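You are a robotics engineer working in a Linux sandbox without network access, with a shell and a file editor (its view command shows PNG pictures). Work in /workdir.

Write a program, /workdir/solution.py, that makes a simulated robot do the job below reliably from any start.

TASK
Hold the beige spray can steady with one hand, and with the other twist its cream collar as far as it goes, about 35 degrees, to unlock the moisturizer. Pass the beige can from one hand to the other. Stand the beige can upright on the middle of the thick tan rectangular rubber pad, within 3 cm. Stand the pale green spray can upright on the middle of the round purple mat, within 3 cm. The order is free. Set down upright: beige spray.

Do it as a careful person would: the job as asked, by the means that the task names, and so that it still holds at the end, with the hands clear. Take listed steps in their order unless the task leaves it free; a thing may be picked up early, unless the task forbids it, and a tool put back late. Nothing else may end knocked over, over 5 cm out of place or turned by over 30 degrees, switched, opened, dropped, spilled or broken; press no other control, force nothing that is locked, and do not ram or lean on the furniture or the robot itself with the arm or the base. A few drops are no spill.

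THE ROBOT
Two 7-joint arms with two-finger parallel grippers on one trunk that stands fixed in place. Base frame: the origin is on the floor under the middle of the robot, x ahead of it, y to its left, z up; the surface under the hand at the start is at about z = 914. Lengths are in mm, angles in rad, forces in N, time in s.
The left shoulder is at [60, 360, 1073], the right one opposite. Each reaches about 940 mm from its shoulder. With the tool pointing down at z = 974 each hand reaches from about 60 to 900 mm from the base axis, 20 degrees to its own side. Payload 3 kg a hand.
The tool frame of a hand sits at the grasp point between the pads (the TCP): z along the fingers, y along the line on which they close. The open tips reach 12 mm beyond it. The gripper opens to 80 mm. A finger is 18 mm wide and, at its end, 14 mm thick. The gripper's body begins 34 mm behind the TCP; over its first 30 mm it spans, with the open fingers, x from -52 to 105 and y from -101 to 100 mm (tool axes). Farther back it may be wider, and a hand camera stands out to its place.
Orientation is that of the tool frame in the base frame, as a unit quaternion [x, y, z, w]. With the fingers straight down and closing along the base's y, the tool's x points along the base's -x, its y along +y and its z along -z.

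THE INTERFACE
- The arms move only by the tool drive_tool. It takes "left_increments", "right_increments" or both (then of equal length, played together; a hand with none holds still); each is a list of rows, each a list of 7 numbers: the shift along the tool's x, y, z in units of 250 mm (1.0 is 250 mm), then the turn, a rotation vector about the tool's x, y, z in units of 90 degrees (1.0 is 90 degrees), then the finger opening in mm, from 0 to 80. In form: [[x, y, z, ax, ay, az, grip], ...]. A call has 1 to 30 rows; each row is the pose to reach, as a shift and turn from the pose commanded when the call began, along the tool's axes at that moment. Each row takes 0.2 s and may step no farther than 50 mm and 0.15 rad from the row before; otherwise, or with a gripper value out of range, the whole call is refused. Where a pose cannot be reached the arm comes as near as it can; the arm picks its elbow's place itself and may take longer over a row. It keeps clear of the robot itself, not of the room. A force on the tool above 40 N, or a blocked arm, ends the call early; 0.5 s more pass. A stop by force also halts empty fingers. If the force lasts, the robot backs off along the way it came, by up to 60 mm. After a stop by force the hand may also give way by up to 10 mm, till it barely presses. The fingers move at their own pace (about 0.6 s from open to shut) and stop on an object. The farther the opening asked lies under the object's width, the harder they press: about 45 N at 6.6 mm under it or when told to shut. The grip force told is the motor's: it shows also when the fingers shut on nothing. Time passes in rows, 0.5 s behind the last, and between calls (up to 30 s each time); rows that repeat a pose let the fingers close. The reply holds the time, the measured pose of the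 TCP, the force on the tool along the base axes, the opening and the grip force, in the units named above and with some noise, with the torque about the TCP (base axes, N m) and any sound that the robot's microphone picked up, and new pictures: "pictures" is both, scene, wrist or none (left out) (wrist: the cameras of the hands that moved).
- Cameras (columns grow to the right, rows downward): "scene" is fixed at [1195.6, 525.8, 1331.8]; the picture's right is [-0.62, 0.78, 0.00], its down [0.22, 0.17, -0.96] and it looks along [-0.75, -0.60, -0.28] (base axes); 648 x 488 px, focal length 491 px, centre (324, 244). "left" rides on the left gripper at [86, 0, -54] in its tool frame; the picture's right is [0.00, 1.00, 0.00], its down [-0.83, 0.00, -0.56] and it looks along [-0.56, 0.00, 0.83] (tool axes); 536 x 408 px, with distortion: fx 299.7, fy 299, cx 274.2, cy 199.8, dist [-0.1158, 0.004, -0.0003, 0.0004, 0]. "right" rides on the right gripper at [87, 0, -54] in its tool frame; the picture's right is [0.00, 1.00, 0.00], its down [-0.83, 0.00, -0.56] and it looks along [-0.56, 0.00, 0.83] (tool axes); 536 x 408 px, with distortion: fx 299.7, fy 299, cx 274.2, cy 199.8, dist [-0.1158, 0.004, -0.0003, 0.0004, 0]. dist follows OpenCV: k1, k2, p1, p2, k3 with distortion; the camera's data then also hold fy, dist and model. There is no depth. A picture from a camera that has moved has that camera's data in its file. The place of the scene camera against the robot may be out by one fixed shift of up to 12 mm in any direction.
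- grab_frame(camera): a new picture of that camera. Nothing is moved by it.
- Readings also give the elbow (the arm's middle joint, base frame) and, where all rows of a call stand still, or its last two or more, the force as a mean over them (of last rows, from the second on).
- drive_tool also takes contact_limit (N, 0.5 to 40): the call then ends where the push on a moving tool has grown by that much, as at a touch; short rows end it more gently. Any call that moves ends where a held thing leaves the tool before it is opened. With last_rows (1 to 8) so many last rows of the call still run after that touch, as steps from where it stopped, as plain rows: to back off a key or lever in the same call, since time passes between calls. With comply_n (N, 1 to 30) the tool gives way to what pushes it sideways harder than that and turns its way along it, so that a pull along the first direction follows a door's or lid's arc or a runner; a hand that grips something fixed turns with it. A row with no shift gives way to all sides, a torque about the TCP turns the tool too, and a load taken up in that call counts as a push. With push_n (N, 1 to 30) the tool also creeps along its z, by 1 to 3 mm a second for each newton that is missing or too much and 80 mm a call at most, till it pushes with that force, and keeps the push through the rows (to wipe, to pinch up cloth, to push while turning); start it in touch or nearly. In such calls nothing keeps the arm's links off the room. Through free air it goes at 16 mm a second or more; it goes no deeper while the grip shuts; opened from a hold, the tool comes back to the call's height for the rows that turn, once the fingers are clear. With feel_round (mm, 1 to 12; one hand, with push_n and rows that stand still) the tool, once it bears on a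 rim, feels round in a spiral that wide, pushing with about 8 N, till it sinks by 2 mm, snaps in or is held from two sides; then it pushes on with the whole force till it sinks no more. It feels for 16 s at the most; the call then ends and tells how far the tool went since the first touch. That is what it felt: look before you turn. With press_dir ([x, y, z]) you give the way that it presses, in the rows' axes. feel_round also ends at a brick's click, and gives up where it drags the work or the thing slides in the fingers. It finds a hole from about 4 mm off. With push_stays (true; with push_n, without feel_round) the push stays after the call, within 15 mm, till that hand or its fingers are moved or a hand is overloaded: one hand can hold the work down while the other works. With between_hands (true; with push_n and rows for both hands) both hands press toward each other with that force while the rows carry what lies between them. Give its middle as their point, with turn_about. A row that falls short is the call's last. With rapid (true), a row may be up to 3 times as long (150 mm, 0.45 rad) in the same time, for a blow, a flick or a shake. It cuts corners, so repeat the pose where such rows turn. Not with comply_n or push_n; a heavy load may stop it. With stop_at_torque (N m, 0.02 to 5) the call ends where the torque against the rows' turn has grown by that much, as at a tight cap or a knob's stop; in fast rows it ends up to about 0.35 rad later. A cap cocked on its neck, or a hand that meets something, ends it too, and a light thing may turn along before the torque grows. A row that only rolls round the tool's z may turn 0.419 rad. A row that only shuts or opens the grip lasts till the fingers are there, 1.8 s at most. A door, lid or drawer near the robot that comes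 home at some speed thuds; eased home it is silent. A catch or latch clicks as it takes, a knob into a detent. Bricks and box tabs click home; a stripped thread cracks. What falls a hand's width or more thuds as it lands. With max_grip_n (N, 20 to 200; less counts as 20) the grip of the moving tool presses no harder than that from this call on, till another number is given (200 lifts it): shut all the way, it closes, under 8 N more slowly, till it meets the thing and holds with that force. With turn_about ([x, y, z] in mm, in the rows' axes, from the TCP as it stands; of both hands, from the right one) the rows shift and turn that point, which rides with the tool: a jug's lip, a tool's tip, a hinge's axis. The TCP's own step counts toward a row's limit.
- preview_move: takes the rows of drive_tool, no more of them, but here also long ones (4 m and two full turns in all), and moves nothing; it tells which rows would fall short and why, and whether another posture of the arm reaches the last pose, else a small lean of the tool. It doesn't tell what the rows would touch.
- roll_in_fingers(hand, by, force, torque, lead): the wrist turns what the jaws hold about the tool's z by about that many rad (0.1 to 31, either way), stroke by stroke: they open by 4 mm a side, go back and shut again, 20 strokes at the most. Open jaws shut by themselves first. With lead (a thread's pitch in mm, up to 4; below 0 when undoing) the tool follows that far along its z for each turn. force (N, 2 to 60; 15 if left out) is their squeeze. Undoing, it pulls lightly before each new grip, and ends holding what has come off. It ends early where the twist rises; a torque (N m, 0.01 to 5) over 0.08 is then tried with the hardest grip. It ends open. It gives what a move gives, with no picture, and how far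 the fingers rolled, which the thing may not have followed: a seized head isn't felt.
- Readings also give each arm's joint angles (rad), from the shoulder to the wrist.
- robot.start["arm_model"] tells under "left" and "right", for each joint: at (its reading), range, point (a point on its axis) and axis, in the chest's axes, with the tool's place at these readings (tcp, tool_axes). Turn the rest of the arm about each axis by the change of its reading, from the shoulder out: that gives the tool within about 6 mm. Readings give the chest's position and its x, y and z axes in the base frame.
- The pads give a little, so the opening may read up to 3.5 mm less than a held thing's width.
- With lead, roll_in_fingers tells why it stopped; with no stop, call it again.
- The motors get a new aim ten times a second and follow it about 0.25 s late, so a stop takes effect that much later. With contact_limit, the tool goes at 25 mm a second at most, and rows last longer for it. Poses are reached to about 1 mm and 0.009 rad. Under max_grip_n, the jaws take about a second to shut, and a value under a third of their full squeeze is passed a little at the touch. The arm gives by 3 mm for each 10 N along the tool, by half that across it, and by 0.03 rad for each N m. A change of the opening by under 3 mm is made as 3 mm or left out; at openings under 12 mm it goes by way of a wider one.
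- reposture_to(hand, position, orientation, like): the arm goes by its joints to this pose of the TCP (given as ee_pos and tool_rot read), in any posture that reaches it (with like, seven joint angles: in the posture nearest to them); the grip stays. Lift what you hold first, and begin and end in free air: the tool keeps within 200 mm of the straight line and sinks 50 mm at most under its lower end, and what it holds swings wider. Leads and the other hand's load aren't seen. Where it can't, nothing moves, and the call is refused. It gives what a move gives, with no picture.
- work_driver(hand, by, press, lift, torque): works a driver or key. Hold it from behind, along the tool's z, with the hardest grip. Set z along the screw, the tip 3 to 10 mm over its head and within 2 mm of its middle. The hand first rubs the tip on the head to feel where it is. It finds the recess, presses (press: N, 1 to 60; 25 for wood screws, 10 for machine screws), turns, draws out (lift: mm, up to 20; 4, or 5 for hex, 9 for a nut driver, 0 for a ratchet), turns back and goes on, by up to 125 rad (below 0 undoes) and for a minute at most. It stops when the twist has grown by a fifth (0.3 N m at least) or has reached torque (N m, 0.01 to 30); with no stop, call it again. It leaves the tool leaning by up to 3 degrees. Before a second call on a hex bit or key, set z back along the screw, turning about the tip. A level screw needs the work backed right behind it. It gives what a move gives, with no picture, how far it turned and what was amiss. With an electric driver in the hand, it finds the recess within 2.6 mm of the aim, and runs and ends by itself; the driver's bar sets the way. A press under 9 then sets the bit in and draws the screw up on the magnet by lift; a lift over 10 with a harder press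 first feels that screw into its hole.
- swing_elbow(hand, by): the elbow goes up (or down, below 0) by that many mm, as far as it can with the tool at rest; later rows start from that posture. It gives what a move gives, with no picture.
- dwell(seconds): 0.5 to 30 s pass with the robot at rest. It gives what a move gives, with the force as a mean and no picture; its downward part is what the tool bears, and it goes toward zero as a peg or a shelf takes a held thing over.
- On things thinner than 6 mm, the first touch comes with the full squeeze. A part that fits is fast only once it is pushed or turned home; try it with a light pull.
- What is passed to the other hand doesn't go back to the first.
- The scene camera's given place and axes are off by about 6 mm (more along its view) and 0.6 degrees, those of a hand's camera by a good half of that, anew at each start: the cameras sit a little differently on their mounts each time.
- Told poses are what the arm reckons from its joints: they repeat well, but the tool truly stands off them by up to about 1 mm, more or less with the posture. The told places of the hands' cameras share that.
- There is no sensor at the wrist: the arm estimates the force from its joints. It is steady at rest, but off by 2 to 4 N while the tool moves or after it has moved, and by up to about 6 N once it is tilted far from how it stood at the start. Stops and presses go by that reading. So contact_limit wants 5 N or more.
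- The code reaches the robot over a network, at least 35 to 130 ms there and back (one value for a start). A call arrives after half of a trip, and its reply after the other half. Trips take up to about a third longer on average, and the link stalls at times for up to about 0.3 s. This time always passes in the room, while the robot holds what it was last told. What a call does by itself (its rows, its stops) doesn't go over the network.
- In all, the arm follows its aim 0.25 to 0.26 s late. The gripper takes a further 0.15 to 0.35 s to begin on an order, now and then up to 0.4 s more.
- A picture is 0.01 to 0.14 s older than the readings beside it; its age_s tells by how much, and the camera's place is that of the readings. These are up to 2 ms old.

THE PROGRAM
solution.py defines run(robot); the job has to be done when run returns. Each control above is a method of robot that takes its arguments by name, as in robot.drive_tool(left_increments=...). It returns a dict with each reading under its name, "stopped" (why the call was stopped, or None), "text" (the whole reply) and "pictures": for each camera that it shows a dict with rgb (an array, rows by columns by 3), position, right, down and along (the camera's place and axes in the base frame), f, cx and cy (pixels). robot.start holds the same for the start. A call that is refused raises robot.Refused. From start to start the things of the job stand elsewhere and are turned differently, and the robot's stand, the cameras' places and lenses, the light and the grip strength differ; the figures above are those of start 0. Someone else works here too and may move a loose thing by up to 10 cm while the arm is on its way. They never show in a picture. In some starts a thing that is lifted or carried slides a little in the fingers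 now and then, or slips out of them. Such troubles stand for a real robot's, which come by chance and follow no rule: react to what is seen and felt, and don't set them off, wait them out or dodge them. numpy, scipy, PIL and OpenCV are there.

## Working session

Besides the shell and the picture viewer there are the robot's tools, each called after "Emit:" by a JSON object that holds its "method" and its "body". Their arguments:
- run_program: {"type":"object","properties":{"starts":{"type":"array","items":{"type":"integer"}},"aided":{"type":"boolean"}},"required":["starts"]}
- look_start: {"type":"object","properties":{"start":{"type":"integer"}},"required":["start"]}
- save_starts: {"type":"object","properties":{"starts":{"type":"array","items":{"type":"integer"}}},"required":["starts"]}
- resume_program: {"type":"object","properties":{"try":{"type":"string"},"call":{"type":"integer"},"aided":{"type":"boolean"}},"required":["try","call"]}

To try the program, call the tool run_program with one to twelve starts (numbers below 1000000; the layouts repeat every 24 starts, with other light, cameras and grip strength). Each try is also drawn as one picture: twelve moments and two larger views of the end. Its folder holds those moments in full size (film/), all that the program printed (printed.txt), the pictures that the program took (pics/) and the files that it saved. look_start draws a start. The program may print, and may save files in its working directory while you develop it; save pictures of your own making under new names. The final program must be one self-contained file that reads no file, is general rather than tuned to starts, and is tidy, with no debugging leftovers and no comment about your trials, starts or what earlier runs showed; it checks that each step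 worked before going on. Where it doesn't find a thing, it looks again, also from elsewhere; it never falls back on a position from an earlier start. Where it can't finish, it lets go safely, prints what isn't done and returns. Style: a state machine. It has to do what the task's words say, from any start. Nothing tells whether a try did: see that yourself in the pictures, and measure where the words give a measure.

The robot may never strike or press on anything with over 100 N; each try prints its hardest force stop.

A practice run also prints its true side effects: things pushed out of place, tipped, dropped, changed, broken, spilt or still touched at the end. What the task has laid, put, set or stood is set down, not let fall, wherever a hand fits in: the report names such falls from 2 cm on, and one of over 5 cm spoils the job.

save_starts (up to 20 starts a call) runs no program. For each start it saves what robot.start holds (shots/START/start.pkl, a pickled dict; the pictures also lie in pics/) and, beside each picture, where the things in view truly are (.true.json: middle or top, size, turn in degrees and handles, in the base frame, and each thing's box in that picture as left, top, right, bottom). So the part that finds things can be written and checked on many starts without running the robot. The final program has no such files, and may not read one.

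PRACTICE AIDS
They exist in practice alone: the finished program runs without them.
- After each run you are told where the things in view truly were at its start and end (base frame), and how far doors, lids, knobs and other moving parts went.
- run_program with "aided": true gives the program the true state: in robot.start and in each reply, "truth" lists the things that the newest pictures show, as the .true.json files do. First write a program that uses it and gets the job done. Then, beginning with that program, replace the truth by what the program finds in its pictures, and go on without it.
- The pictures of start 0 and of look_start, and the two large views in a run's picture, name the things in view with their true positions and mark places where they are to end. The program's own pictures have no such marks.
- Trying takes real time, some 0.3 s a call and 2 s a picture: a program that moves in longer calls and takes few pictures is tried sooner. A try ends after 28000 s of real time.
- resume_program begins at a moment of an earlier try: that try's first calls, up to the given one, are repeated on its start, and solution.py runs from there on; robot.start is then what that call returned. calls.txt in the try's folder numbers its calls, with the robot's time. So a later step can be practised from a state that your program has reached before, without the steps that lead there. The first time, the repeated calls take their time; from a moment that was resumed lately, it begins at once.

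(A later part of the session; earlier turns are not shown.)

```bash
cd /workdir/dev; cat build.sh; wc -l src/*.py; cat src/40_job.py
```

```text
cd /workdir/dev; cat src/*.py "$@" > ../solution.py; python -m py_compile ../solution.py && wc -l ../solution.py
   63 src/00_head.py
  331 src/10_vision.py
   91 src/20_kin.py
  138 src/30_motion.py
   87 src/35_scene.py
  513 src/40_job.py
 1223 total
# ---------------------------------------------------------------- the job

PITCH = np.radians(4.0)
GRIP_HEIGHT = {"beige": 112.0, "green": 100.0}
STAND_OFF, CLEAR_BESIDE, CLEAR_ABOVE = 160.0, 130.0, 70.0
# Cans travel low and in short legs, so that one that slips is neither dropped far nor dragged far.
CARRY_LEVEL = COUNTER + 43.0
CARRY_LEG = 25.0
COLLAR_GRIP_HEIGHT = 205.0
PASS_SPACING = 40.0
# Where both arms can work on one can, and the ways to offer it to the left hand, best first:
# (the right hand's heading in degrees, a shift from the pad's middle toward the right).
SHARED_LOW, SHARED_HIGH = np.array([330.0, -120.0, COUNTER]), np.array([600.0, 200.0, CARRY_LEVEL])
SHARED_REACH = 640.0
TWIST_OFFERS = [(120, 0.0), (100, 0.0), (135, 0.0), (120, 60.0), (100, 60.0)]
PASS_OFFERS = [(100, 0.0), (120, 0.0), (135, 0.0), (80, 0.0), (120, 60.0), (100, 60.0), (120, 120.0)]
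LOOKOUT_LEVEL = COUNTER + 460.0
CAMERA_SLANT = np.radians(34.0)
NEAR, FAR = np.array([420.0, -90.0, COUNTER]), np.array([740.0, 210.0, COUNTER])
SEARCH = [("right", NEAR), ("left", FAR), ("left", NEAR), ("right", FAR),
          ("right", NEAR + (100.0, -200.0, 0.0)), ("left", FAR + (-250.0, 0.0, 0.0)),
          ("right", FAR + (0.0, -350.0, 0.0)), ("left", FAR + (120.0, 200.0, 0.0))]
AIM_TOLERANCE = 18.0
MAX_STEPS, MAX_TROUBLES, MAX_ATTEMPTS, MAX_TWISTS = 800, 16, 12, 3


class State(Enum):
    SURVEY = auto()
    CHOOSE = auto()
    APPROACH = auto()
    CLOSE_IN = auto()
    GRASP = auto()
    CARRY = auto()
    TAKE_COLLAR = auto()
    TWIST = auto()
    TAKE_OVER = auto()
    HAND_OVER = auto()
    AIM = auto()
    SET_DOWN = auto()
    RELEASE = auto()
    RECOVER = auto()
    GIVE_UP = auto()
    END = auto()


OFFERING = (State.CARRY, State.TAKE_COLLAR, State.TAKE_OVER)


def in_tool(pose, can):
    return Can(pose.rot.T @ (can.foot - pose.pos), pose.rot.T @ can.axis)


def in_base(pose, can):
    return Can(pose.pos + pose.rot @ can.foot, pose.rot @ can.axis)


def holding(grip, foot, heading):
    """The tool pose that puts a can, held as `grip`, upright with its foot there."""
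    rot = side_grip(heading) @ turn(np.cross(grip.axis, (1.0, 0.0, 0.0)))
    return Pose(foot - rot @ grip.foot, rot)


def side_grasp(height):
    """A can, in the tool frame, as it lies when gripped at this height."""
    axis = np.array([np.cos(PITCH), 0.0, -np.sin(PITCH)])
    return Can(np.array([0.0, 0.0, 2.5]) - axis * height, axis)


def at_level(place, height):
    return np.array([place[0], place[1], height])


class Job:
    """The state machine: each state is the method of the same name, and gives the next state."""

    def __init__(self, robot):
        self.robot = robot
        self.body = Body(robot)
        self.scene = Scene(robot, self.body)
        self.name, self.hand = "green", "left"
        self.grip = None
        self.early_touches = []
        self.surveyed = self.unlocked = self.passed = False
        self.twists, self.twisted = 0, 0.0
        self.offer = 0
        self.attempts = {name: 0 for name in GOAL}

    def run(self):
        state, troubles = State.SURVEY, 0
        for step in itertools.count():
            if state is State.END:
                return self.report()
            if step > MAX_STEPS or troubles > MAX_TROUBLES:
                state = State.GIVE_UP
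            try:
                state = getattr(self, state.name.lower())()
            except (Trouble, self.robot.Refused) as trouble:
                print(f"Trouble in {state.name}: {trouble}")
                if isinstance(trouble, NoWay) and state in OFFERING and self.next_offer():
                    state = State.CARRY
                else:
                    troubles += 1
                    state = State.RECOVER

    def report(self):
        undone = [f"the {name} can is not known to stand on the middle of the {GOAL[name]}"
                  for name in GOAL if not self.is_placed(name)]
        undone += ["the collar is not unlocked"] * (not self.unlocked)
        undone += ["the beige can has not changed hands"] * (not self.passed)
        if undone:
            print("Not done: " + "; ".join(undone))
        else:
            print("Done: " + ", ".join(f"{name} can {self.miss(name):.0f} mm from the middle of the {GOAL[name]}"
                                       for name in GOAL))

    # ------------------------------------------------------------ what the states share

    @property
    def helper(self):
        return OTHER[self.hand]

    @property
    def can(self):
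        return self.scene.cans[self.name]

    @property
    def goal(self):
        return self.scene.place(GOAL[self.name])

    @property
    def must_pass(self):
        return self.name == "beige" and not self.passed

    @property
    def must_twist(self):
        return self.must_pass and not self.unlocked and self.twists < MAX_TWISTS

    @property
    def offers(self):
        return TWIST_OFFERS if self.must_twist else PASS_OFFERS

    def all_cans(self):
        return list(self.scene.cans.values())

    def other_cans(self):
        return [can for name, can in self.scene.cans.items() if name != self.name]

    def is_found(self, name):
        return self.scene.knows(name) and self.scene.knows(GOAL[name])

    def miss(self, name):
        return gap(self.scene.place(name), self.scene.place(GOAL[name]))

    def is_placed(self, name):
        return self.is_found(name) and self.miss(name) < AIM_TOLERANCE

    def is_high(self, hand):
        return self.body.pose(hand).pos[2] > LOOKOUT_LEVEL - 100.0

    def heading(self, hand):
        return heading_of(self.body.pose(hand).rot[:, 2])

    def radial(self, hand, place):
        return heading_of(place - self.body.arms[hand].shoulder)

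    def grip_height(self):
        return -self.grip.foot @ self.grip.axis

    def needs_new_grip(self):
        """Whether the can has slid too far: for a safe hold, or to leave the other hand room at the collar."""
        return self.grip_height() > (GRIP_HEIGHT["beige"] + 9.0 if self.must_twist else 135.0)

    def has_sunk(self):
        return self.can.foot[2] < CARRY_LEVEL - 6.0

    def destination(self):
        """Where the held can's foot is carried, and the headings that the hand may have there."""
        foot = at_level(self.goal, CARRY_LEVEL)
        if self.must_pass:
            heading, shift = self.offers[self.offer % len(self.offers)]
            foot = np.clip(foot - (0.0, shift, 0.0), SHARED_LOW, SHARED_HIGH)
            too_far = max(gap(foot, self.body.arms["left"].shoulder) - SHARED_REACH, 0.0)
            return foot - level(self.radial("left", foot)) * too_far, [np.radians(heading)]
        inward = -1.0 if self.hand == "left" else 1.0
        return foot, self.radial(self.hand, foot) + inward * np.radians(np.arange(-15, 106, 15))

    def next_offer(self):
        """Goes on to another way of offering the can to the left hand; tells whether one was left."""
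        self.offer += 1
        return self.must_pass and self.offer % len(self.offers) > 0

    def go(self, hand, options, obstacles, costs=0.0):
        """Takes the best way to one of the options: a pose, followed by poses that must be in reach from it."""
        ways = [self.body.ways_to(hand, option[0]) for option in options]
        routes = [way + option[1:] for option, some in zip(options, ways) for way in some]
        legs = [obstacles] * 3 + [self.other_cans()] * (len(options[0]) - 1)
        costs = np.repeat(np.broadcast_to(costs, len(options)), len(ways[0]))
        self.body.move(hand, routes[self.body.choose(hand, routes, legs, costs)][:3])

    def watch(self, hand, place, swing=0.0):
        """Takes a hand high over the counter, with its camera on the place; `swing` asks for another side."""
        pose = self.body.pose(hand)
        sight_line = pose.rot @ (-np.sin(CAMERA_SLANT), 0.0, np.cos(CAMERA_SLANT))
        if not swing and self.is_high(hand) and unit(place - pose.pos) @ sight_line > 0.97:
            return
        options, costs = [], []
        shoulder = at_level(self.body.arms[hand].shoulder, LOOKOUT_LEVEL)
        for aside, reach in itertools.product(np.radians(np.arange(-40, 41, 20)), (280.0, 390.0, 500.0, 590.0)):
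            post = shoulder + level(self.radial(hand, place) + swing + aside) * reach
            heading = heading_of(place - post + 60.0 * level(self.radial(hand, place)))
            distance = (place - post) @ level(heading)
            lean = CAMERA_SLANT - np.arctan2(distance + 86.0, LOOKOUT_LEVEL + 54.0 - COUNTER)
            options.append([Pose(post, top_grip(heading, lean))])
            crossing = post[1] if hand == "right" else -post[1]
            costs.append(abs(distance - 300.0) / 1000.0 + max(0.0, crossing + 120.0) / 500.0 + abs(aside) / 5.0)
        self.go(hand, options, self.all_cans(), costs)

    def feel(self):
        """Checks that the can is still held, and sees how it now sits in the fingers."""
        pose, width = self.body.pose(self.hand), self.body.width(self.hand)
        if not COLLAR_WIDTH - 4.0 < width < 2 * CAN_RADIUS + 7.0:
            self.grip = None
            self.scene.doubt(self.name)
            raise Trouble(f"the {self.name} can has left the fingers")
        self.scene.note(self.name, fit_held(self.scene.look(self.hand), in_base(pose, self.grip), pose, width))
        self.grip = in_tool(pose, self.can)

    def holds_body(self, hand):
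        return abs(self.body.width(hand) - 2 * CAN_RADIUS) < 5.0

    def back_off(self, hand):
        """Opens a hand and draws it straight back till it is clear of the can."""
        body = self.body
        if body.opening[hand] != OPEN:
            body.set_jaws(hand, OPEN, max_grip_n=200)
            if body.width(hand) < OPEN - 8.0:
                body.set_jaws(hand, OPEN)
        if self.name in self.scene.cans:
            pose = body.pose(hand)
            room = distance_to_rod(pose.pos, self.can, COLLAR_GRIP_HEIGHT)
            clear = CLEAR_ABOVE if pose.rot[2, 2] < -0.7 else CLEAR_BESIDE
            if room < clear - 10.0:
                body.move(hand, [shifted(pose, room - clear)], CARRY_STEP)

    def lower(self, ground, limit):
        """Lowers the held can till it touches; tells whether it did. `ground` is the height expected."""
        body, hand = self.body, self.hand
        pose = body.pose(hand)
        height = in_base(pose, self.grip).foot[2]
        fine = min(height, ground + 7.0)
        levels = np.r_[np.arange(height - 2.5, fine, -2.5), np.arange(fine - 1.0, COUNTER - 10.0, -1.0)]
        return body.play(hand, [shifted(pose, up=z - height) for z in levels], contact_limit=limit) is not None

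    # ------------------------------------------------------------ the states

    def survey(self):
        """Finds all four things, from one viewpoint after another."""
        scene, missing = self.scene, THINGS
        for hand, place in SEARCH[:2]:
            if not self.is_high(hand):
                self.watch(hand, place)
        for hand in HANDS:
            unseen = scene.scan(THINGS, hand)
            missing = [name for name in missing if name in unseen]
        for hand, place in SEARCH:
            if missing:
                with suppress(NoWay):
                    self.watch(hand, place)
                    missing = scene.scan(missing, hand)
        for name in missing:
            scene.doubt(name)
        self.surveyed = True
        return State.CHOOSE

    def choose(self):
        """Picks the next can and the hand for it; ends once a survey shows nothing left to do."""
        waiting = [name for name in ("green", "beige")
                   if self.is_found(name) and self.attempts[name] < MAX_ATTEMPTS
                   and not (self.is_placed(name) and (self.passed or name == "green"))]
        if not waiting:
            return State.END if self.surveyed else State.SURVEY
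        self.name = min(waiting, key=lambda name: self.attempts[name] // 4)
        self.attempts[self.name] += 1
        try_other_hand = self.name == "green" and self.attempts["green"] == MAX_ATTEMPTS // 2
        self.hand = "right" if self.must_pass or try_other_hand else "left"
        self.surveyed, self.offer = False, 0
        return State.APPROACH

    def approach(self):
        """Sets the free hand to watch the goal, and brings the other one level before the can."""
        hand, scene = self.hand, self.scene
        self.watch(self.helper, self.goal)
        scene.scan(THINGS, self.helper)
        grip = side_grasp(GRIP_HEIGHT[self.name])
        foot, ends = self.destination()
        starts = self.radial(hand, self.can.foot) + np.radians(np.arange(-105, 106, 15))
        options = []
        for start, end in itertools.product(starts, ends[::2]):
            if abs(end - start) < 1.7:
                grasp, over = holding(grip, self.can.foot, start), holding(grip, foot, end)
                options.append([shifted(grasp, -STAND_OFF), grasp, shifted(grasp, up=30.0), over])
        self.go(hand, options, self.all_cans())
        return State.CLOSE_IN

    def close_in(self):
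        """Looks at the can and goes one step closer, till it stands between the fingers."""
        hand, scene = self.hand, self.scene
        pose = self.body.pose(hand)
        can = track_can(scene.look(hand), self.name, scene.ground(self.can.foot))
        if can is None:
            scene.doubt(self.name)
            raise Trouble(f"the {self.name} can is not where it was seen")
        scene.note(self.name, Can(scene.ground(can.foot), UP))
        grasp = holding(side_grasp(GRIP_HEIGHT[self.name]), self.can.foot, self.heading(hand))
        _, aside, ahead = pose.rot.T @ (grasp.pos - pose.pos)
        if np.hypot(aside, ahead) < 3.0:
            return State.GRASP
        if ahead > 65.0:
            back = max(ahead - 60.0, 45.0)
        else:
            back = 0.0 if abs(aside) < 9.0 else max(ahead, 45.0)
        self.body.move(hand, [shifted(grasp, -back)], CARRY_STEP)
        return State.CLOSE_IN

    def grasp(self):
        """Shuts the fingers; their width tells whether the can is between them."""
        self.body.set_jaws(self.hand, SHUT)
        if not self.holds_body(self.hand):
            self.scene.doubt(self.name)
            raise Trouble(f"the fingers did not shut on the {self.name} can")
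        self.grip = in_tool(self.body.pose(self.hand), self.can)
        self.early_touches = []
        return State.CARRY

    def carry(self):
        """Checks the hold, then lifts the can or takes it one leg farther."""
        body, hand = self.body, self.hand
        self.feel()
        pose, (foot, ends) = body.pose(hand), self.destination()
        if self.needs_new_grip():
            return State.AIM
        if self.has_sunk():
            body.move(hand, [shifted(pose, up=CARRY_LEVEL - self.can.foot[2])], FINE_STEP)
            return State.CARRY
        if not self.must_pass and gap(self.can.foot, foot) < 5.0:
            return State.AIM
        overs = [holding(self.grip, foot, end) for end in ends]
        routes = [[over, shifted(over, up=-30.0), shifted(over, -CLEAR_BESIDE, -30.0)] for over in overs]
        over = overs[body.choose(hand, routes, [self.other_cans()] * (1 if self.must_pass else 3))]
        leg = body.rows(hand, [over], CARRY_LEG, 0.2)
        if any(gap(leg[0].pos, other.foot) < CAN_SPACING for other in self.other_cans()):
            raise Trouble("the other can is in the way")
        if self.must_pass and np.linalg.norm(over.pos - pose.pos) < 5.0 and np.abs(over.rot - pose.rot).max() < 0.04:
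            return State.TAKE_COLLAR if self.must_twist else State.TAKE_OVER
        body.move(hand, leg[:1], CARRY_STEP)
        return State.CARRY

    def take_collar(self):
        """The free hand comes down over the held can and grips its collar lightly."""
        body, hand = self.body, self.helper

        def over_collar(heading, up=0.0):
            return Pose(self.can.foot + self.can.axis * (COLLAR_GRIP_HEIGHT + up), top_grip(heading))

        options = [[over_collar(start, CLEAR_ABOVE), over_collar(start), over_collar(start + COLLAR_TRAVEL),
                    over_collar(start + COLLAR_TRAVEL, CLEAR_ABOVE)]
                   for start in self.heading(self.hand) + np.radians([150.0, 162.0, 175.0])]
        self.go(hand, options, self.other_cans() + [Can(self.can.foot - 30.0 * UP, UP)])
        self.feel()
        if self.needs_new_grip():
            return State.CARRY
        body.opening[hand] = 60.0
        body.move(hand, [over_collar(heading_of(-body.pose(hand).rot[:, 0]))], FINE_STEP)
        body.set_jaws(hand, SHUT, max_grip_n=25)
        self.feel()
        height = (body.pose(hand).pos - self.can.foot) @ self.can.axis
        if abs(body.width(hand) - COLLAR_WIDTH) > 3.0 or abs(height - COLLAR_GRIP_HEIGHT) > 5.0:
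            self.back_off(hand)
            return State.CARRY
        return State.TWIST

    def twist(self):
        """Turns the collar till it meets its stop; the click or the angle tells that it is the stop."""
        body, hand = self.body, self.helper
        begin = body.pose(hand)
        turned, clicked, stalls = 0.0, False, 0
        self.twists += 1
        while stalls < 3 and turned < COLLAR_TRAVEL + np.radians(9.0):
            to_go = COLLAR_TRAVEL - np.radians(5.0) - self.twisted - turned
            angle, pace = (min(to_go, 0.18), 0.044) if to_go > 0.03 else (0.27, 0.012)
            goal = Pose(begin.pos, turn(UP * (turned + angle)) @ begin.rot)
            stopped = body.play(hand, body.rows(hand, [goal], 5.0, pace), stop_at_torque=0.35)
            before, turned = turned, Rotation.from_matrix(body.pose(hand).rot @ begin.rot.T).as_rotvec()[2]
            clicked |= "click" in str(body.reading.get("heard"))
            if stopped and (clicked or self.twisted + turned > COLLAR_TRAVEL - np.radians(1.0)):
                self.unlocked = True
                break
            stalls += bool(stopped) or turned < before + angle / 2
        self.unlocked |= clicked
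        self.twisted += turned
        self.offer = 0
        self.back_off(hand)
        return State.CARRY

    def take_over(self):
        """The free hand comes from the opposite side and grips the can under the holding fingers."""
        body, taker = self.body, self.helper

        def under_fingers(heading):
            return holding(side_grasp(min(self.grip_height() - PASS_SPACING, 90.0)), self.can.foot, heading)

        grasps = [under_fingers(self.heading(self.hand) + angle) for angle in np.radians(np.arange(160, 201, 10))]
        options = [[shifted(grasp, -CLEAR_BESIDE), grasp, shifted(grasp, up=-30.0)] for grasp in grasps]
        self.go(taker, options, self.all_cans())
        self.feel()
        if self.needs_new_grip() or self.has_sunk():
            return State.CARRY
        body.move(taker, [under_fingers(self.heading(taker))], CARRY_STEP)
        body.set_jaws(taker, SHUT)
        self.feel()
        if not self.holds_body(taker) or self.can.foot[2] < self.scene.ground(self.can.foot)[2] + 12.0:
            self.back_off(taker)
            return State.CARRY
        return State.HAND_OVER

    def hand_over(self):
        """The first hand lets go and withdraws."""
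        giver = self.hand
        self.hand, self.passed = self.helper, True
        self.grip = in_tool(self.body.pose(self.hand), self.can)
        self.back_off(giver)
        self.watch(giver, self.goal)
        return State.CARRY

    def aim(self):
        """Has the free hand check that the goal still lies where it did."""
        scene = self.scene
        for swing in (0.0, 0.6, -0.6):
            with suppress(NoWay):
                self.watch(self.helper, self.goal, swing)
                if not scene.scan([GOAL[self.name]], self.helper):
                    break
        return State.SET_DOWN if self.needs_new_grip() or self.miss(self.name) < 8.0 else State.CARRY

    def set_down(self):
        """Stands the can upright on the nearest level spot, by touch."""
        body, hand = self.body, self.hand
        self.feel()
        shunned = [can.foot for can in self.other_cans()] + [spot for spot, _ in self.early_touches]
        spot = self.scene.level_spot(self.can.foot, self.goal, shunned)
        if gap(spot, self.can.foot) > 3.0 or tilt_of(self.can) > 0.05:
            clear = max(self.can.foot[2], COUNTER + THICKNESS["pad"] + 10.0)
            body.move(hand, [shifted(body.pose(hand), up=clear - self.can.foot[2]),
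                             holding(self.grip, at_level(spot, clear), self.heading(hand))], FINE_STEP)
        for limit in (6.0, 9.0, 12.0):
            if not self.lower(spot[2], limit):
                raise Trouble(f"the {self.name} can met nothing on its way down")
            self.feel()
            unseen_slide = 12.0 if self.grip_height() < 90.0 else 0.0
            if self.can.foot[2] < spot[2] + 5.0 + unseen_slide:
                return State.RELEASE
        # Either something lies under the can, or it has slid unseen: then it touches as early elsewhere.
        height = body.pose(hand).pos[2] - spot[2]
        if any(abs(height - before) < 2.5 for _, before in self.early_touches):
            return State.RELEASE
        self.early_touches.append((spot, height))
        body.move(hand, [shifted(body.pose(hand), up=12.0)], FINE_STEP)
        raise Trouble(f"the {self.name} can touches something too early")

    def release(self):
        """Lets go, draws back, and measures from close by where the can stands."""
        body, hand, scene = self.body, self.hand, self.scene
        self.grip = None
        self.back_off(hand)
        foot = scene.ground(self.can.foot)
        body.move(hand, [Pose(at_level(body.pose(hand).pos, foot[2] + 120.0), side_grip(self.heading(hand), PITCH))])
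        view = scene.look(hand)
        can = track_can(view, self.name, foot)
        if can is None:
            scene.doubt(self.name)
            raise Trouble(f"the {self.name} can does not stand where it was put")
        scene.note(self.name, can)
        if self.miss(self.name) < MAT_RADIUS and scene.sight([GOAL[self.name]], view, close=True):
            return State.SURVEY
        return State.CHOOSE

    def recover(self):
        """Frees the hands, by setting down what is held, and has everything looked at again."""
        self.back_off(self.helper)
        if self.grip is not None:
            return State.SET_DOWN
        self.back_off(self.hand)
        return State.SURVEY

    def give_up(self):
        """Lowers what is held till it rests, then opens both hands and takes them up."""
        harmless = suppress(Trouble, self.robot.Refused)
        with harmless:
            self.back_off(self.helper)
        if self.grip is not None:
            with harmless:
                self.lower(self.scene.ground(self.can.foot)[2], 9.0)
                self.scene.note(self.name, in_base(self.body.pose(self.hand), self.grip))
            self.scene.doubt(self.name)
        for hand, place in SEARCH[:2]:
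            with harmless:
                self.back_off(hand)
                self.watch(hand, place)
        return State.END


def run(robot):
    Job(robot).run()
```

```bash
cd /workdir/dev; cat src/00_head.py src/10_vision.py
```

```text
"""Unlock the beige spray can, pass it between the hands, and stand both cans on their mats.

The left hand stands the green can on the mat. The right hand lifts the beige can and holds it while the left
twists the collar; then the left takes the can over and stands it on the pad. Things are found by fitting their
shapes to the pictures of the hand cameras, and a held can is looked at again after every move.

Lengths are in mm, angles in rad, and places in the base frame unless a name says otherwise.
"""
import itertools
from collections import namedtuple
from contextlib import suppress
from enum import Enum, auto
from functools import partial

import cv2
import numpy as np
from scipy.spatial.transform import Rotation

UP = np.array([0.0, 0.0, 1.0])
HANDS = ("left", "right")
OTHER = {"left": "right", "right": "left"}
COUNTER = 914.0

CAN_RADIUS = 26.0
CAN_HEIGHT = 223.0
CAN_MIDDLE = 100.0
CAN_SPACING = 2 * CAN_RADIUS + 20.0
COLLAR_WIDTH = 33.0
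COLLAR_TRAVEL = np.radians(35.0)
GOAL = {"beige": "pad", "green": "mat"}
THICKNESS = {"pad": 12.0, "mat": 9.0}

Pose = namedtuple("Pose", "pos rot")
Can = namedtuple("Can", "foot axis")
Flat = namedtuple("Flat", "middle heading")


def unit(v):
    return v / np.maximum(np.linalg.norm(v, axis=-1, keepdims=True), 1e-9)


def level(heading):
    """The horizontal unit vector with this heading."""
    return np.array([np.cos(heading), np.sin(heading), 0.0])


def heading_of(v):
    return np.arctan2(v[1], v[0])


def turn(rotvec):
    return Rotation.from_rotvec(rotvec).as_matrix()


def tilt_of(can):
    return np.arccos(np.clip(can.axis[2], -1.0, 1.0))


def gap(a, b):
    """The distance between two points as seen from above."""
    return np.hypot(a[0] - b[0], a[1] - b[1])


# ---------------------------------------------------------------- seeing

# Hues as (log red/green, log green/blue), counted from the counter's white; how far they may stray
# to the side; and at how many times their strength they are taken for something else.
HUE = {"beige": (0.10, 0.13), "green": (-0.07, 0.06), "pad": (0.22, 0.18), "mat": (0.40, -0.52)}
HUE_LEEWAY = {"beige": 0.055, "green": 0.07, "pad": 0.07, "mat": 0.115}
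HUE_LIMIT = {"beige": 1.75, "green": 2.5, "pad": 2.5, "mat": 2.5}
# The can's radius over its height; the heights of its dark stripes (band, ring and the gap under the button);
# and the height at which the far rim of the button shows against the background.
PROFILE = np.array([[0, 22.0], [4, 25.0], [10, 26.0], [120, 26.0], [140, 24.8], [168, 21.5], [183, 19.6],
                    [190, 17.2], [208, 16.8], [211, 15.6], [CAN_HEIGHT, 15.6]])
BAND, RING, NECK = (169.4, 174.0), (19.0, 22.0), (209.7, 212.3)
FAR_RIM = 221.5
PAD_HALF = (100.0, 75.0)
MAT_RADIUS = 58.0
# The corner where a finger's black pad meets its white body, in the tool frame with the jaws shut.
PAD_CORNER = np.array([8.8, 9.5, -4.2])
# A finger's outline as (y, z) in the tool frame with the jaws shut, and half its width; both with a margin.
FINGER_SIDE = ((-1.5, 14.0), (15.0, 14.0), (28.0, -22.0), (28.0, -36.0), (6.0, -36.0), (-1.5, -6.0))
FINGER_HALF = 11.0
# How much less than a can's width the jaws read.
PAD_GIVE = 0.7
# What a held can's fit loses for each rad of swing, and what it must gain over the last pose to replace it.
SWING_COST, MIN_GAIN = 0.8, 0.05
# The blur of each round of a fit, for a can seen from close by and from afar.
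NEAR_BLURS = (2.0, 2.0, 1.4, 1.4, 1.0, 1.0, 0.7, 0.7, 0.5, 0.5)
FAR_BLURS = (2.8, 2.8) + NEAR_BLURS
AREA_X, AREA_Y = (150.0, 1080.0), (-560.0, 640.0)


def area_grid(step):
    x, y = np.meshgrid(np.arange(*AREA_X, step), np.arange(*AREA_Y, step), indexing="ij")
    return np.stack([x, y, np.full_like(x, COUNTER)], axis=-1)


def around(place, reach, step):
    """A level square of points with the place in its middle."""
    steps = np.arange(-reach, reach + 0.1, step)
    return place + np.array(list(itertools.product(steps, steps, [0.0])))


def sample(image, pixels):
    """Reads an image at an array of pixel places of shape (rows, columns, 2)."""
    pixels = pixels.astype(np.float32)
    return np.concatenate([cv2.remap(image, pixels[first:first + 30000], None, cv2.INTER_LINEAR,
                                     borderMode=cv2.BORDER_REPLICATE)
                           for first in range(0, len(pixels), 30000)])


class View:
    """One picture of a hand camera, taken from `position`."""

    def __init__(self, picture, position):
        self.picture, self.position = picture, position
        self.axes = np.array([picture["right"], picture["down"], picture["along"]]).T
        smooth = cv2.GaussianBlur(picture["rgb"].astype(np.float32), (0, 0), 0.7)
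        red, green, blue = np.moveaxis(np.log(smooth + 12.0), -1, 0)
        self.colour = np.dstack([red - green, green - blue, (red + green + blue) / 3])
        self.slopes = {}
        self.hidden = np.zeros(smooth.shape[:2], np.uint8)
        self.hue = cv2.GaussianBlur(self.colour[..., :2], (0, 0), 1.0) - self._white()

    def _white(self):
        pixels, seen = self.project(area_grid(15.0))
        colours = sample(self.colour, pixels)[seen]
        colours = colours[np.hypot(colours[:, 0] - 0.04, colours[:, 1] - 0.01) < 0.16]
        if len(colours) < 30:
            return np.float32([0.04, 0.01])
        return np.median(colours[colours[:, 2] >= np.median(colours[:, 2]), :2], axis=0)

    def hide_fingers(self, tool, opening):
        """From now on, what lies behind the camera's own fingers counts as not seen."""
        for side in (-1.0, 1.0):
            corners = [(x, side * (y + opening / 2), z) for x in (-FINGER_HALF, FINGER_HALF) for y, z in FINGER_SIDE]
            pixels, _ = self.project(tool.pos + np.array(corners) @ tool.rot.T)
            cv2.fillConvexPoly(self.hidden, cv2.convexHull(np.int32(pixels)), 1)

    def project(self, points):
        """Pixel places of the points, and whether the picture shows them."""
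        p = self.picture
        local = (points - self.position) @ self.axes
        flat = local[..., :2] / np.maximum(local[..., 2:], 1.0)
        square = (flat ** 2).sum(axis=-1, keepdims=True)
        k1, k2 = p.get("dist", (0.0, 0.0))[:2]
        bounded = np.minimum(square, 2.0)
        pixels = flat * (1 + k1 * bounded + k2 * bounded ** 2) * (p["f"], p.get("fy", p["f"])) + (p["cx"], p["cy"])
        inside = np.clip(pixels, 1, np.subtract(self.hidden.shape[::-1], 2))
        hidden = self.hidden[inside[..., 1].astype(int), inside[..., 0].astype(int)]
        return pixels, (local[..., 2] > 5.0) & (inside == pixels).all(-1) & (hidden == 0)

    def likeness(self, name):
        """An image that is 1 where the hue is the thing's and 0 where it is not."""
        wanted = np.float32(HUE[name])
        size = np.linalg.norm(wanted)
        along = self.hue @ wanted / size ** 2
        aside = np.abs(self.hue @ np.float32([wanted[1], -wanted[0]])) / size
        return (np.clip(3.0 * along - 1.0, 0, 1) * np.clip(2.5 * (HUE_LIMIT[name] - along), 0, 1)
                * np.clip(2.0 - aside / HUE_LEEWAY[name], 0, 1)).astype(np.float32)

    def contrast(self, points, tangents, blur):
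        """The steps in colour across and along lines through the points, blurred by so many mm; and which are seen."""
        distance = np.linalg.norm(points.reshape(-1, 3).mean(axis=0) - self.position)
        sigma = 2.0 ** (np.round(2 * np.log2(np.clip(blur * self.picture["f"] / distance, 1.0, 16.0))) / 2)
        if sigma not in self.slopes:
            image = cv2.GaussianBlur(self.colour, (0, 0), sigma) * np.float32(sigma * np.array([5.0, 5.0, 2.5]))
            self.slopes[sigma] = np.gradient(image, axis=(1, 0))
        pixels, seen = self.project(points)
        way = unit(self.project(points + tangents)[0] - pixels)
        by_column, by_row = (sample(slope, pixels) for slope in self.slopes[sigma])
        return (by_column * way[..., 1:] - by_row * way[..., :1],
                by_column * way[..., :1] + by_row * way[..., 1:], seen)


def climb(score, start, spread, blurs, count=160):
    """Maximises score(batch, blur) around `start` by drawing, keeping the best and drawing closer."""
    random = np.random.default_rng(0)
    best, scatter = np.array(start, float), np.diag(np.square(spread))
    for blur in blurs:
        batch = np.vstack([best, random.multivariate_normal(best, scatter, count)])
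        elite = batch[np.argsort(-score(batch, blur))[:count // 8]]
        offsets = elite - best
        scatter = 0.8 * offsets.T @ offsets / len(elite) + 0.15 * scatter
        best = elite[:count // 16].mean(axis=0)
    return best


def find_mount(picture, tool, opening):
    """Where a hand's camera truly sits in the tool frame, from where it shows the two finger pads."""
    view = View(picture, np.array(picture["position"]))
    points, tangents, signs = [], [], []
    for side in (-1.0, 1.0):
        corner = (PAD_CORNER + (0.0, opening / 2, 0.0)) * (1.0, side, 1.0)
        for way, length, sign in (((0, 0, 1.0), 11.0, -side), ((-1.0, 0, 0), 14.0, side)):
            for step in np.linspace(1.0, length, 10):
                points.append(tool.pos + tool.rot @ (corner + np.multiply(way, step)))
                tangents.append(tool.rot @ way)
                signs.append(sign)

    def score(shifts, blur):
        across, _, _ = view.contrast(np.array(points) - (shifts @ tool.rot.T)[:, None], np.array(tangents), blur)
        return np.sqrt(np.maximum((across[..., 2] * signs).reshape(-1, 4, 10).mean(axis=2), 0.0)).mean(axis=1)

    shifts = np.array(list(itertools.product(np.arange(-10.0, 10.1, 1.0), repeat=3)))
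    shift = climb(score, shifts[score(shifts, 0.7).argmax()], [0.7] * 3, [0.3] * 6)
    told = tool.rot.T @ (view.position - tool.pos)
    return told + shift if score(shift[None], 0.3)[0] > 0.45 else told


def outside(name, flat, points):
    """How far points lie outside the outline of the pad or the mat; negative on it."""
    along = (points - flat.middle) @ level(flat.heading)
    across = (points - flat.middle) @ level(flat.heading + np.pi / 2)
    if name == "mat":
        return np.hypot(along, across) - MAT_RADIUS
    return np.maximum(np.abs(along) - PAD_HALF[0], np.abs(across) - PAD_HALF[1])


def find_flat(view, name):
    """The best match for the pad or the mat, with a rating from 0 to 1 that is low if the picture cuts it off."""
    cell = 3.0
    grid = area_grid(cell)
    pixels, seen = view.project(grid + UP * THICKNESS[name] / 2)
    ground = ((sample(view.likeness(name), pixels) - 0.5) * seen).astype(np.float32)
    patch = grid[:93, :93]
    flat, rating = None, 0.0
    for heading in np.radians(np.arange(0, 180, 4) if name == "pad" else [0]):
        beyond = outside(name, Flat(patch[46, 46], heading), patch)
        inner, outer = (beyond > -14) & (beyond <= 0), (beyond > 0) & (beyond < 12)
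        match = cv2.filter2D(ground, -1, np.float32(inner / inner.sum() - outer / outer.sum()),
                             borderType=cv2.BORDER_CONSTANT)
        place = np.unravel_index(match.argmax(), match.shape)
        if match[place] > rating:
            flat, rating = Flat(grid[place] + UP * THICKNESS[name], heading), float(match[place])
    return flat, rating and rating * seen[np.abs(outside(name, flat, grid)) < cell].mean() ** 2


def can_surface(view, cans, heights, bearings, onward=0.0):
    """Points on a batch of cans, with their outward normals.

    A bearing of 0 faces the camera and one of 1 or -1 is on the outline; `onward` turns the points on by that angle.
    """
    foot, axis = cans.foot[:, None], cans.axis[:, None]
    to_camera = view.position - foot
    camera_height = (to_camera * axis).sum(axis=-1)
    to_camera = to_camera - camera_height[..., None] * axis
    front = unit(to_camera)
    radius = np.interp(heights, *PROFILE.T)
    slope = (np.interp(heights + 2, *PROFILE.T) - np.interp(heights - 2, *PROFILE.T)) / 4
    grazing = (radius - slope * (heights - camera_height)) / np.linalg.norm(to_camera, axis=-1)
    limit = np.arccos(np.clip(grazing, -1.0, 1.0))
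    angle = (limit * bearings + onward)[..., None]
    outward = front * np.cos(angle) + np.cross(axis, front) * np.sin(angle)
    return foot + axis * heights[:, None] + outward * radius[:, None], outward


def can_edges(view, cans, blur):
    """For a batch of cans: how plainly the outline, the stripes and the top show, and how much of each is seen."""
    def plain(step):
        return step / (np.abs(step) + 0.12)

    def mean(values, seen):
        return (values * seen).sum(axis=1) / np.maximum(seen.sum(axis=1), 1), seen.mean(axis=1)

    def border(points, tangents):
        across, along, seen = view.contrast(points, tangents, blur)
        return mean(plain(np.maximum(np.linalg.norm(across, axis=-1) - np.linalg.norm(along, axis=-1), 0.0)), seen)

    axis, arc = cans.axis[:, None], np.linspace(-0.75, 0.75, 9)
    heights = np.repeat(np.r_[np.linspace(12, 182, 22), 195, 201, 206, 215], 2)
    found = [border(can_surface(view, cans, heights, np.resize([-1.0, 1.0], len(heights)))[0], axis)]
    for stripe in (BAND, RING, NECK):
        points, outward = can_surface(view, cans, np.repeat(stripe, 9), np.tile(arc, 2))
        across, _, seen = view.contrast(points, np.cross(axis, outward), blur)
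        found.append(mean(plain(across[..., 2] * np.repeat([-1.0, 1.0], 9)), seen))
    points, outward = can_surface(view, cans, np.full(9, FAR_RIM), arc, np.pi)
    return np.array(found + [border(points, np.cross(axis, outward))])


def edge_score(view, cans, blur):
    """The evidence for each can of a batch; what is out of the picture counts neither for nor against."""
    plainness, share = np.moveaxis(can_edges(view, cans, blur), 1, 0)
    weights, expected = np.array([[1.0, 0.5, 0.15, 0.3, 0.3], [0.35, 0.35, 0.1, 0.1, 0.3]])
    return weights @ ((plainness - expected[:, None]) * share)


def colour_score(view, cans, likeness):
    """For a batch of cans: the likeness on them, and the likeness just beside them."""
    heights = np.repeat(np.linspace(25, 160, 7), 2)
    sides = np.resize([-1.0, 1.0], len(heights))
    points, outward = can_surface(view, cans, heights, sides)
    found = []
    for offset in (-13.0, 11.0):
        pixels, seen = view.project(points + outward * offset)
        found.append((sample(likeness, pixels) * seen).mean(axis=1))
    return found


def batch_of(can):
    return Can(can.foot[None], can.axis[None])


def fit_can(score, guess, spread, blurs):
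    """Fits a can's pose by score(cans, blur). Each row of `spread` is a way it may differ: (shift, turn)."""
    spread = np.array(spread, float)

    def cans(batch):
        change = batch @ spread
        axis = turn(change[:, 3:]) @ guess.axis
        return Can(guess.foot + change[:, :3] + (guess.axis - axis) * CAN_MIDDLE, axis)

    def merit(batch, blur):
        return score(cans(batch), blur) - 0.002 * (batch ** 2).sum(axis=1)

    best = cans(climb(merit, np.zeros(len(spread)), np.ones(len(spread)), blurs)[None])
    return Can(best.foot[0], best.axis[0])


def fit_standing(view, foot, shift, blurs):
    return fit_can(partial(edge_score, view), Can(foot, UP), np.eye(3, 6) * [[shift], [shift], [1.0]], blurs)


def upright(feet):
    return Can(feet, np.tile(UP, (len(feet), 1)))


def which_can(view, can):
    """Tells the cans apart by their bands: the beige can's is purple, the green can's is dark green."""
    points, _ = can_surface(view, batch_of(can), np.full(9, np.mean(BAND)), np.linspace(-0.6, 0.6, 9))
    return "beige" if np.median(sample(view.hue, view.project(points)[0])[..., 0]) > 0.0 else "green"


def find_can(view, name, feet):
    """The best match for a can that stands at one of these places, with a rating from 0 to 1."""
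    likeness = view.likeness(name)
    on, beside = colour_score(view, upright(feet), likeness)
    likely = np.argsort(0.4 * beside - on)[:1200]
    feet = feet[likely]
    rough = 0.5 * (on - 0.4 * beside)[likely] + edge_score(view, upright(feet), 2.8)
    best = (None, 0.0)
    for _ in range(5):
        if not np.isfinite(rough).any():
            break
        foot = feet[rough.argmax()]
        rough[np.linalg.norm(feet - foot, axis=1) < 25] = -np.inf
        can = fit_standing(view, foot, 7.0, FAR_BLURS)
        (outline, outline_share), (band, band_share) = can_edges(view, batch_of(can), 1.0)[:2, :, 0]
        on, beside = colour_score(view, batch_of(can), likeness)
        rating = np.cbrt(outline * outline_share * max(band, 0.0) * band_share * max(on[0] - 0.4 * beside[0], 0.0))
        if rating > best[1] and which_can(view, can) == name:
            best = (can, float(rating))
    return best


def track_can(view, name, foot):
    """This can as it stands near `foot`, seen from close by; None if it isn't there."""
    feet = around(foot, 27.0, 3.0)
    can = fit_standing(view, feet[edge_score(view, upright(feet), 2.0).argmax()], 3.0, NEAR_BLURS)
    (outline, outline_share), (band, band_share) = can_edges(view, batch_of(can), 0.7)[:2, :, 0]
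    plain = outline_share > 0.4 and band_share > 0.7 and outline + band > 1.0
    return can if plain and which_can(view, can) == name else None


def fit_held(view, guess, tool, width):
    """The pose of a can that was last seen as `guess` and may since have slid or swung in the fingers.

    The can tapers toward its top, so the width between the jaws rules out some grip heights. Its outline
    alone is easily mistaken, so a change is believed only if a stripe shows it too and it fits clearly better.
    """
    def score(cans, blur):
        heights = ((tool.pos - cans.foot) * cans.axis).sum(axis=1)
        misfit = np.abs(2 * np.interp(heights - 7.0, *PROFILE.T) - PAD_GIVE - width)
        swing = np.linalg.norm(cans.axis - guess.axis, axis=1)
        return edge_score(view, cans, blur) - 0.15 * np.maximum(misfit - 1.2, 0.0) - SWING_COST * swing

    _, closing, ahead = tool.rot.T
    swings = np.arange(-0.18, 0.19, 0.06)
    changes = np.array(list(itertools.product(np.arange(-10.0, 66.0, 2.0), (-4.0, 0.0, 4.0), swings, swings)))
    swing = turn(changes[:, 2:3] * closing + changes[:, 3:] * ahead)
    feet = guess.foot - changes[:, :1] * guess.axis - tool.pos
    cans = Can(tool.pos + np.einsum("nij,nj->ni", swing, feet) + changes[:, 1:2] * ahead, swing @ guess.axis)
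    starts = [guess] + [Can(cans.foot[i], cans.axis[i]) for i in np.argsort(-score(cans, 1.4))[:2]]
    still = np.zeros(3)
    spread = [[*3.0 * guess.axis, *still], [*3.0 * ahead, *still], [*1.5 * closing, *still],
              [*still, *0.05 * closing], [*still, *0.04 * ahead]]
    fits = [fit_can(score, start, spread, NEAR_BLURS) for start in starts]
    can = max(fits, key=lambda fit: score(batch_of(fit), 0.7)[0])
    _, band, _, neck, _ = can_edges(view, batch_of(can), 0.7)[..., 0].prod(axis=1)
    gain = score(batch_of(can), 0.7)[0] - score(batch_of(guess), 0.7)[0]
    return can if max(band, neck) > 0.42 and gain > MIN_GAIN else guess
```

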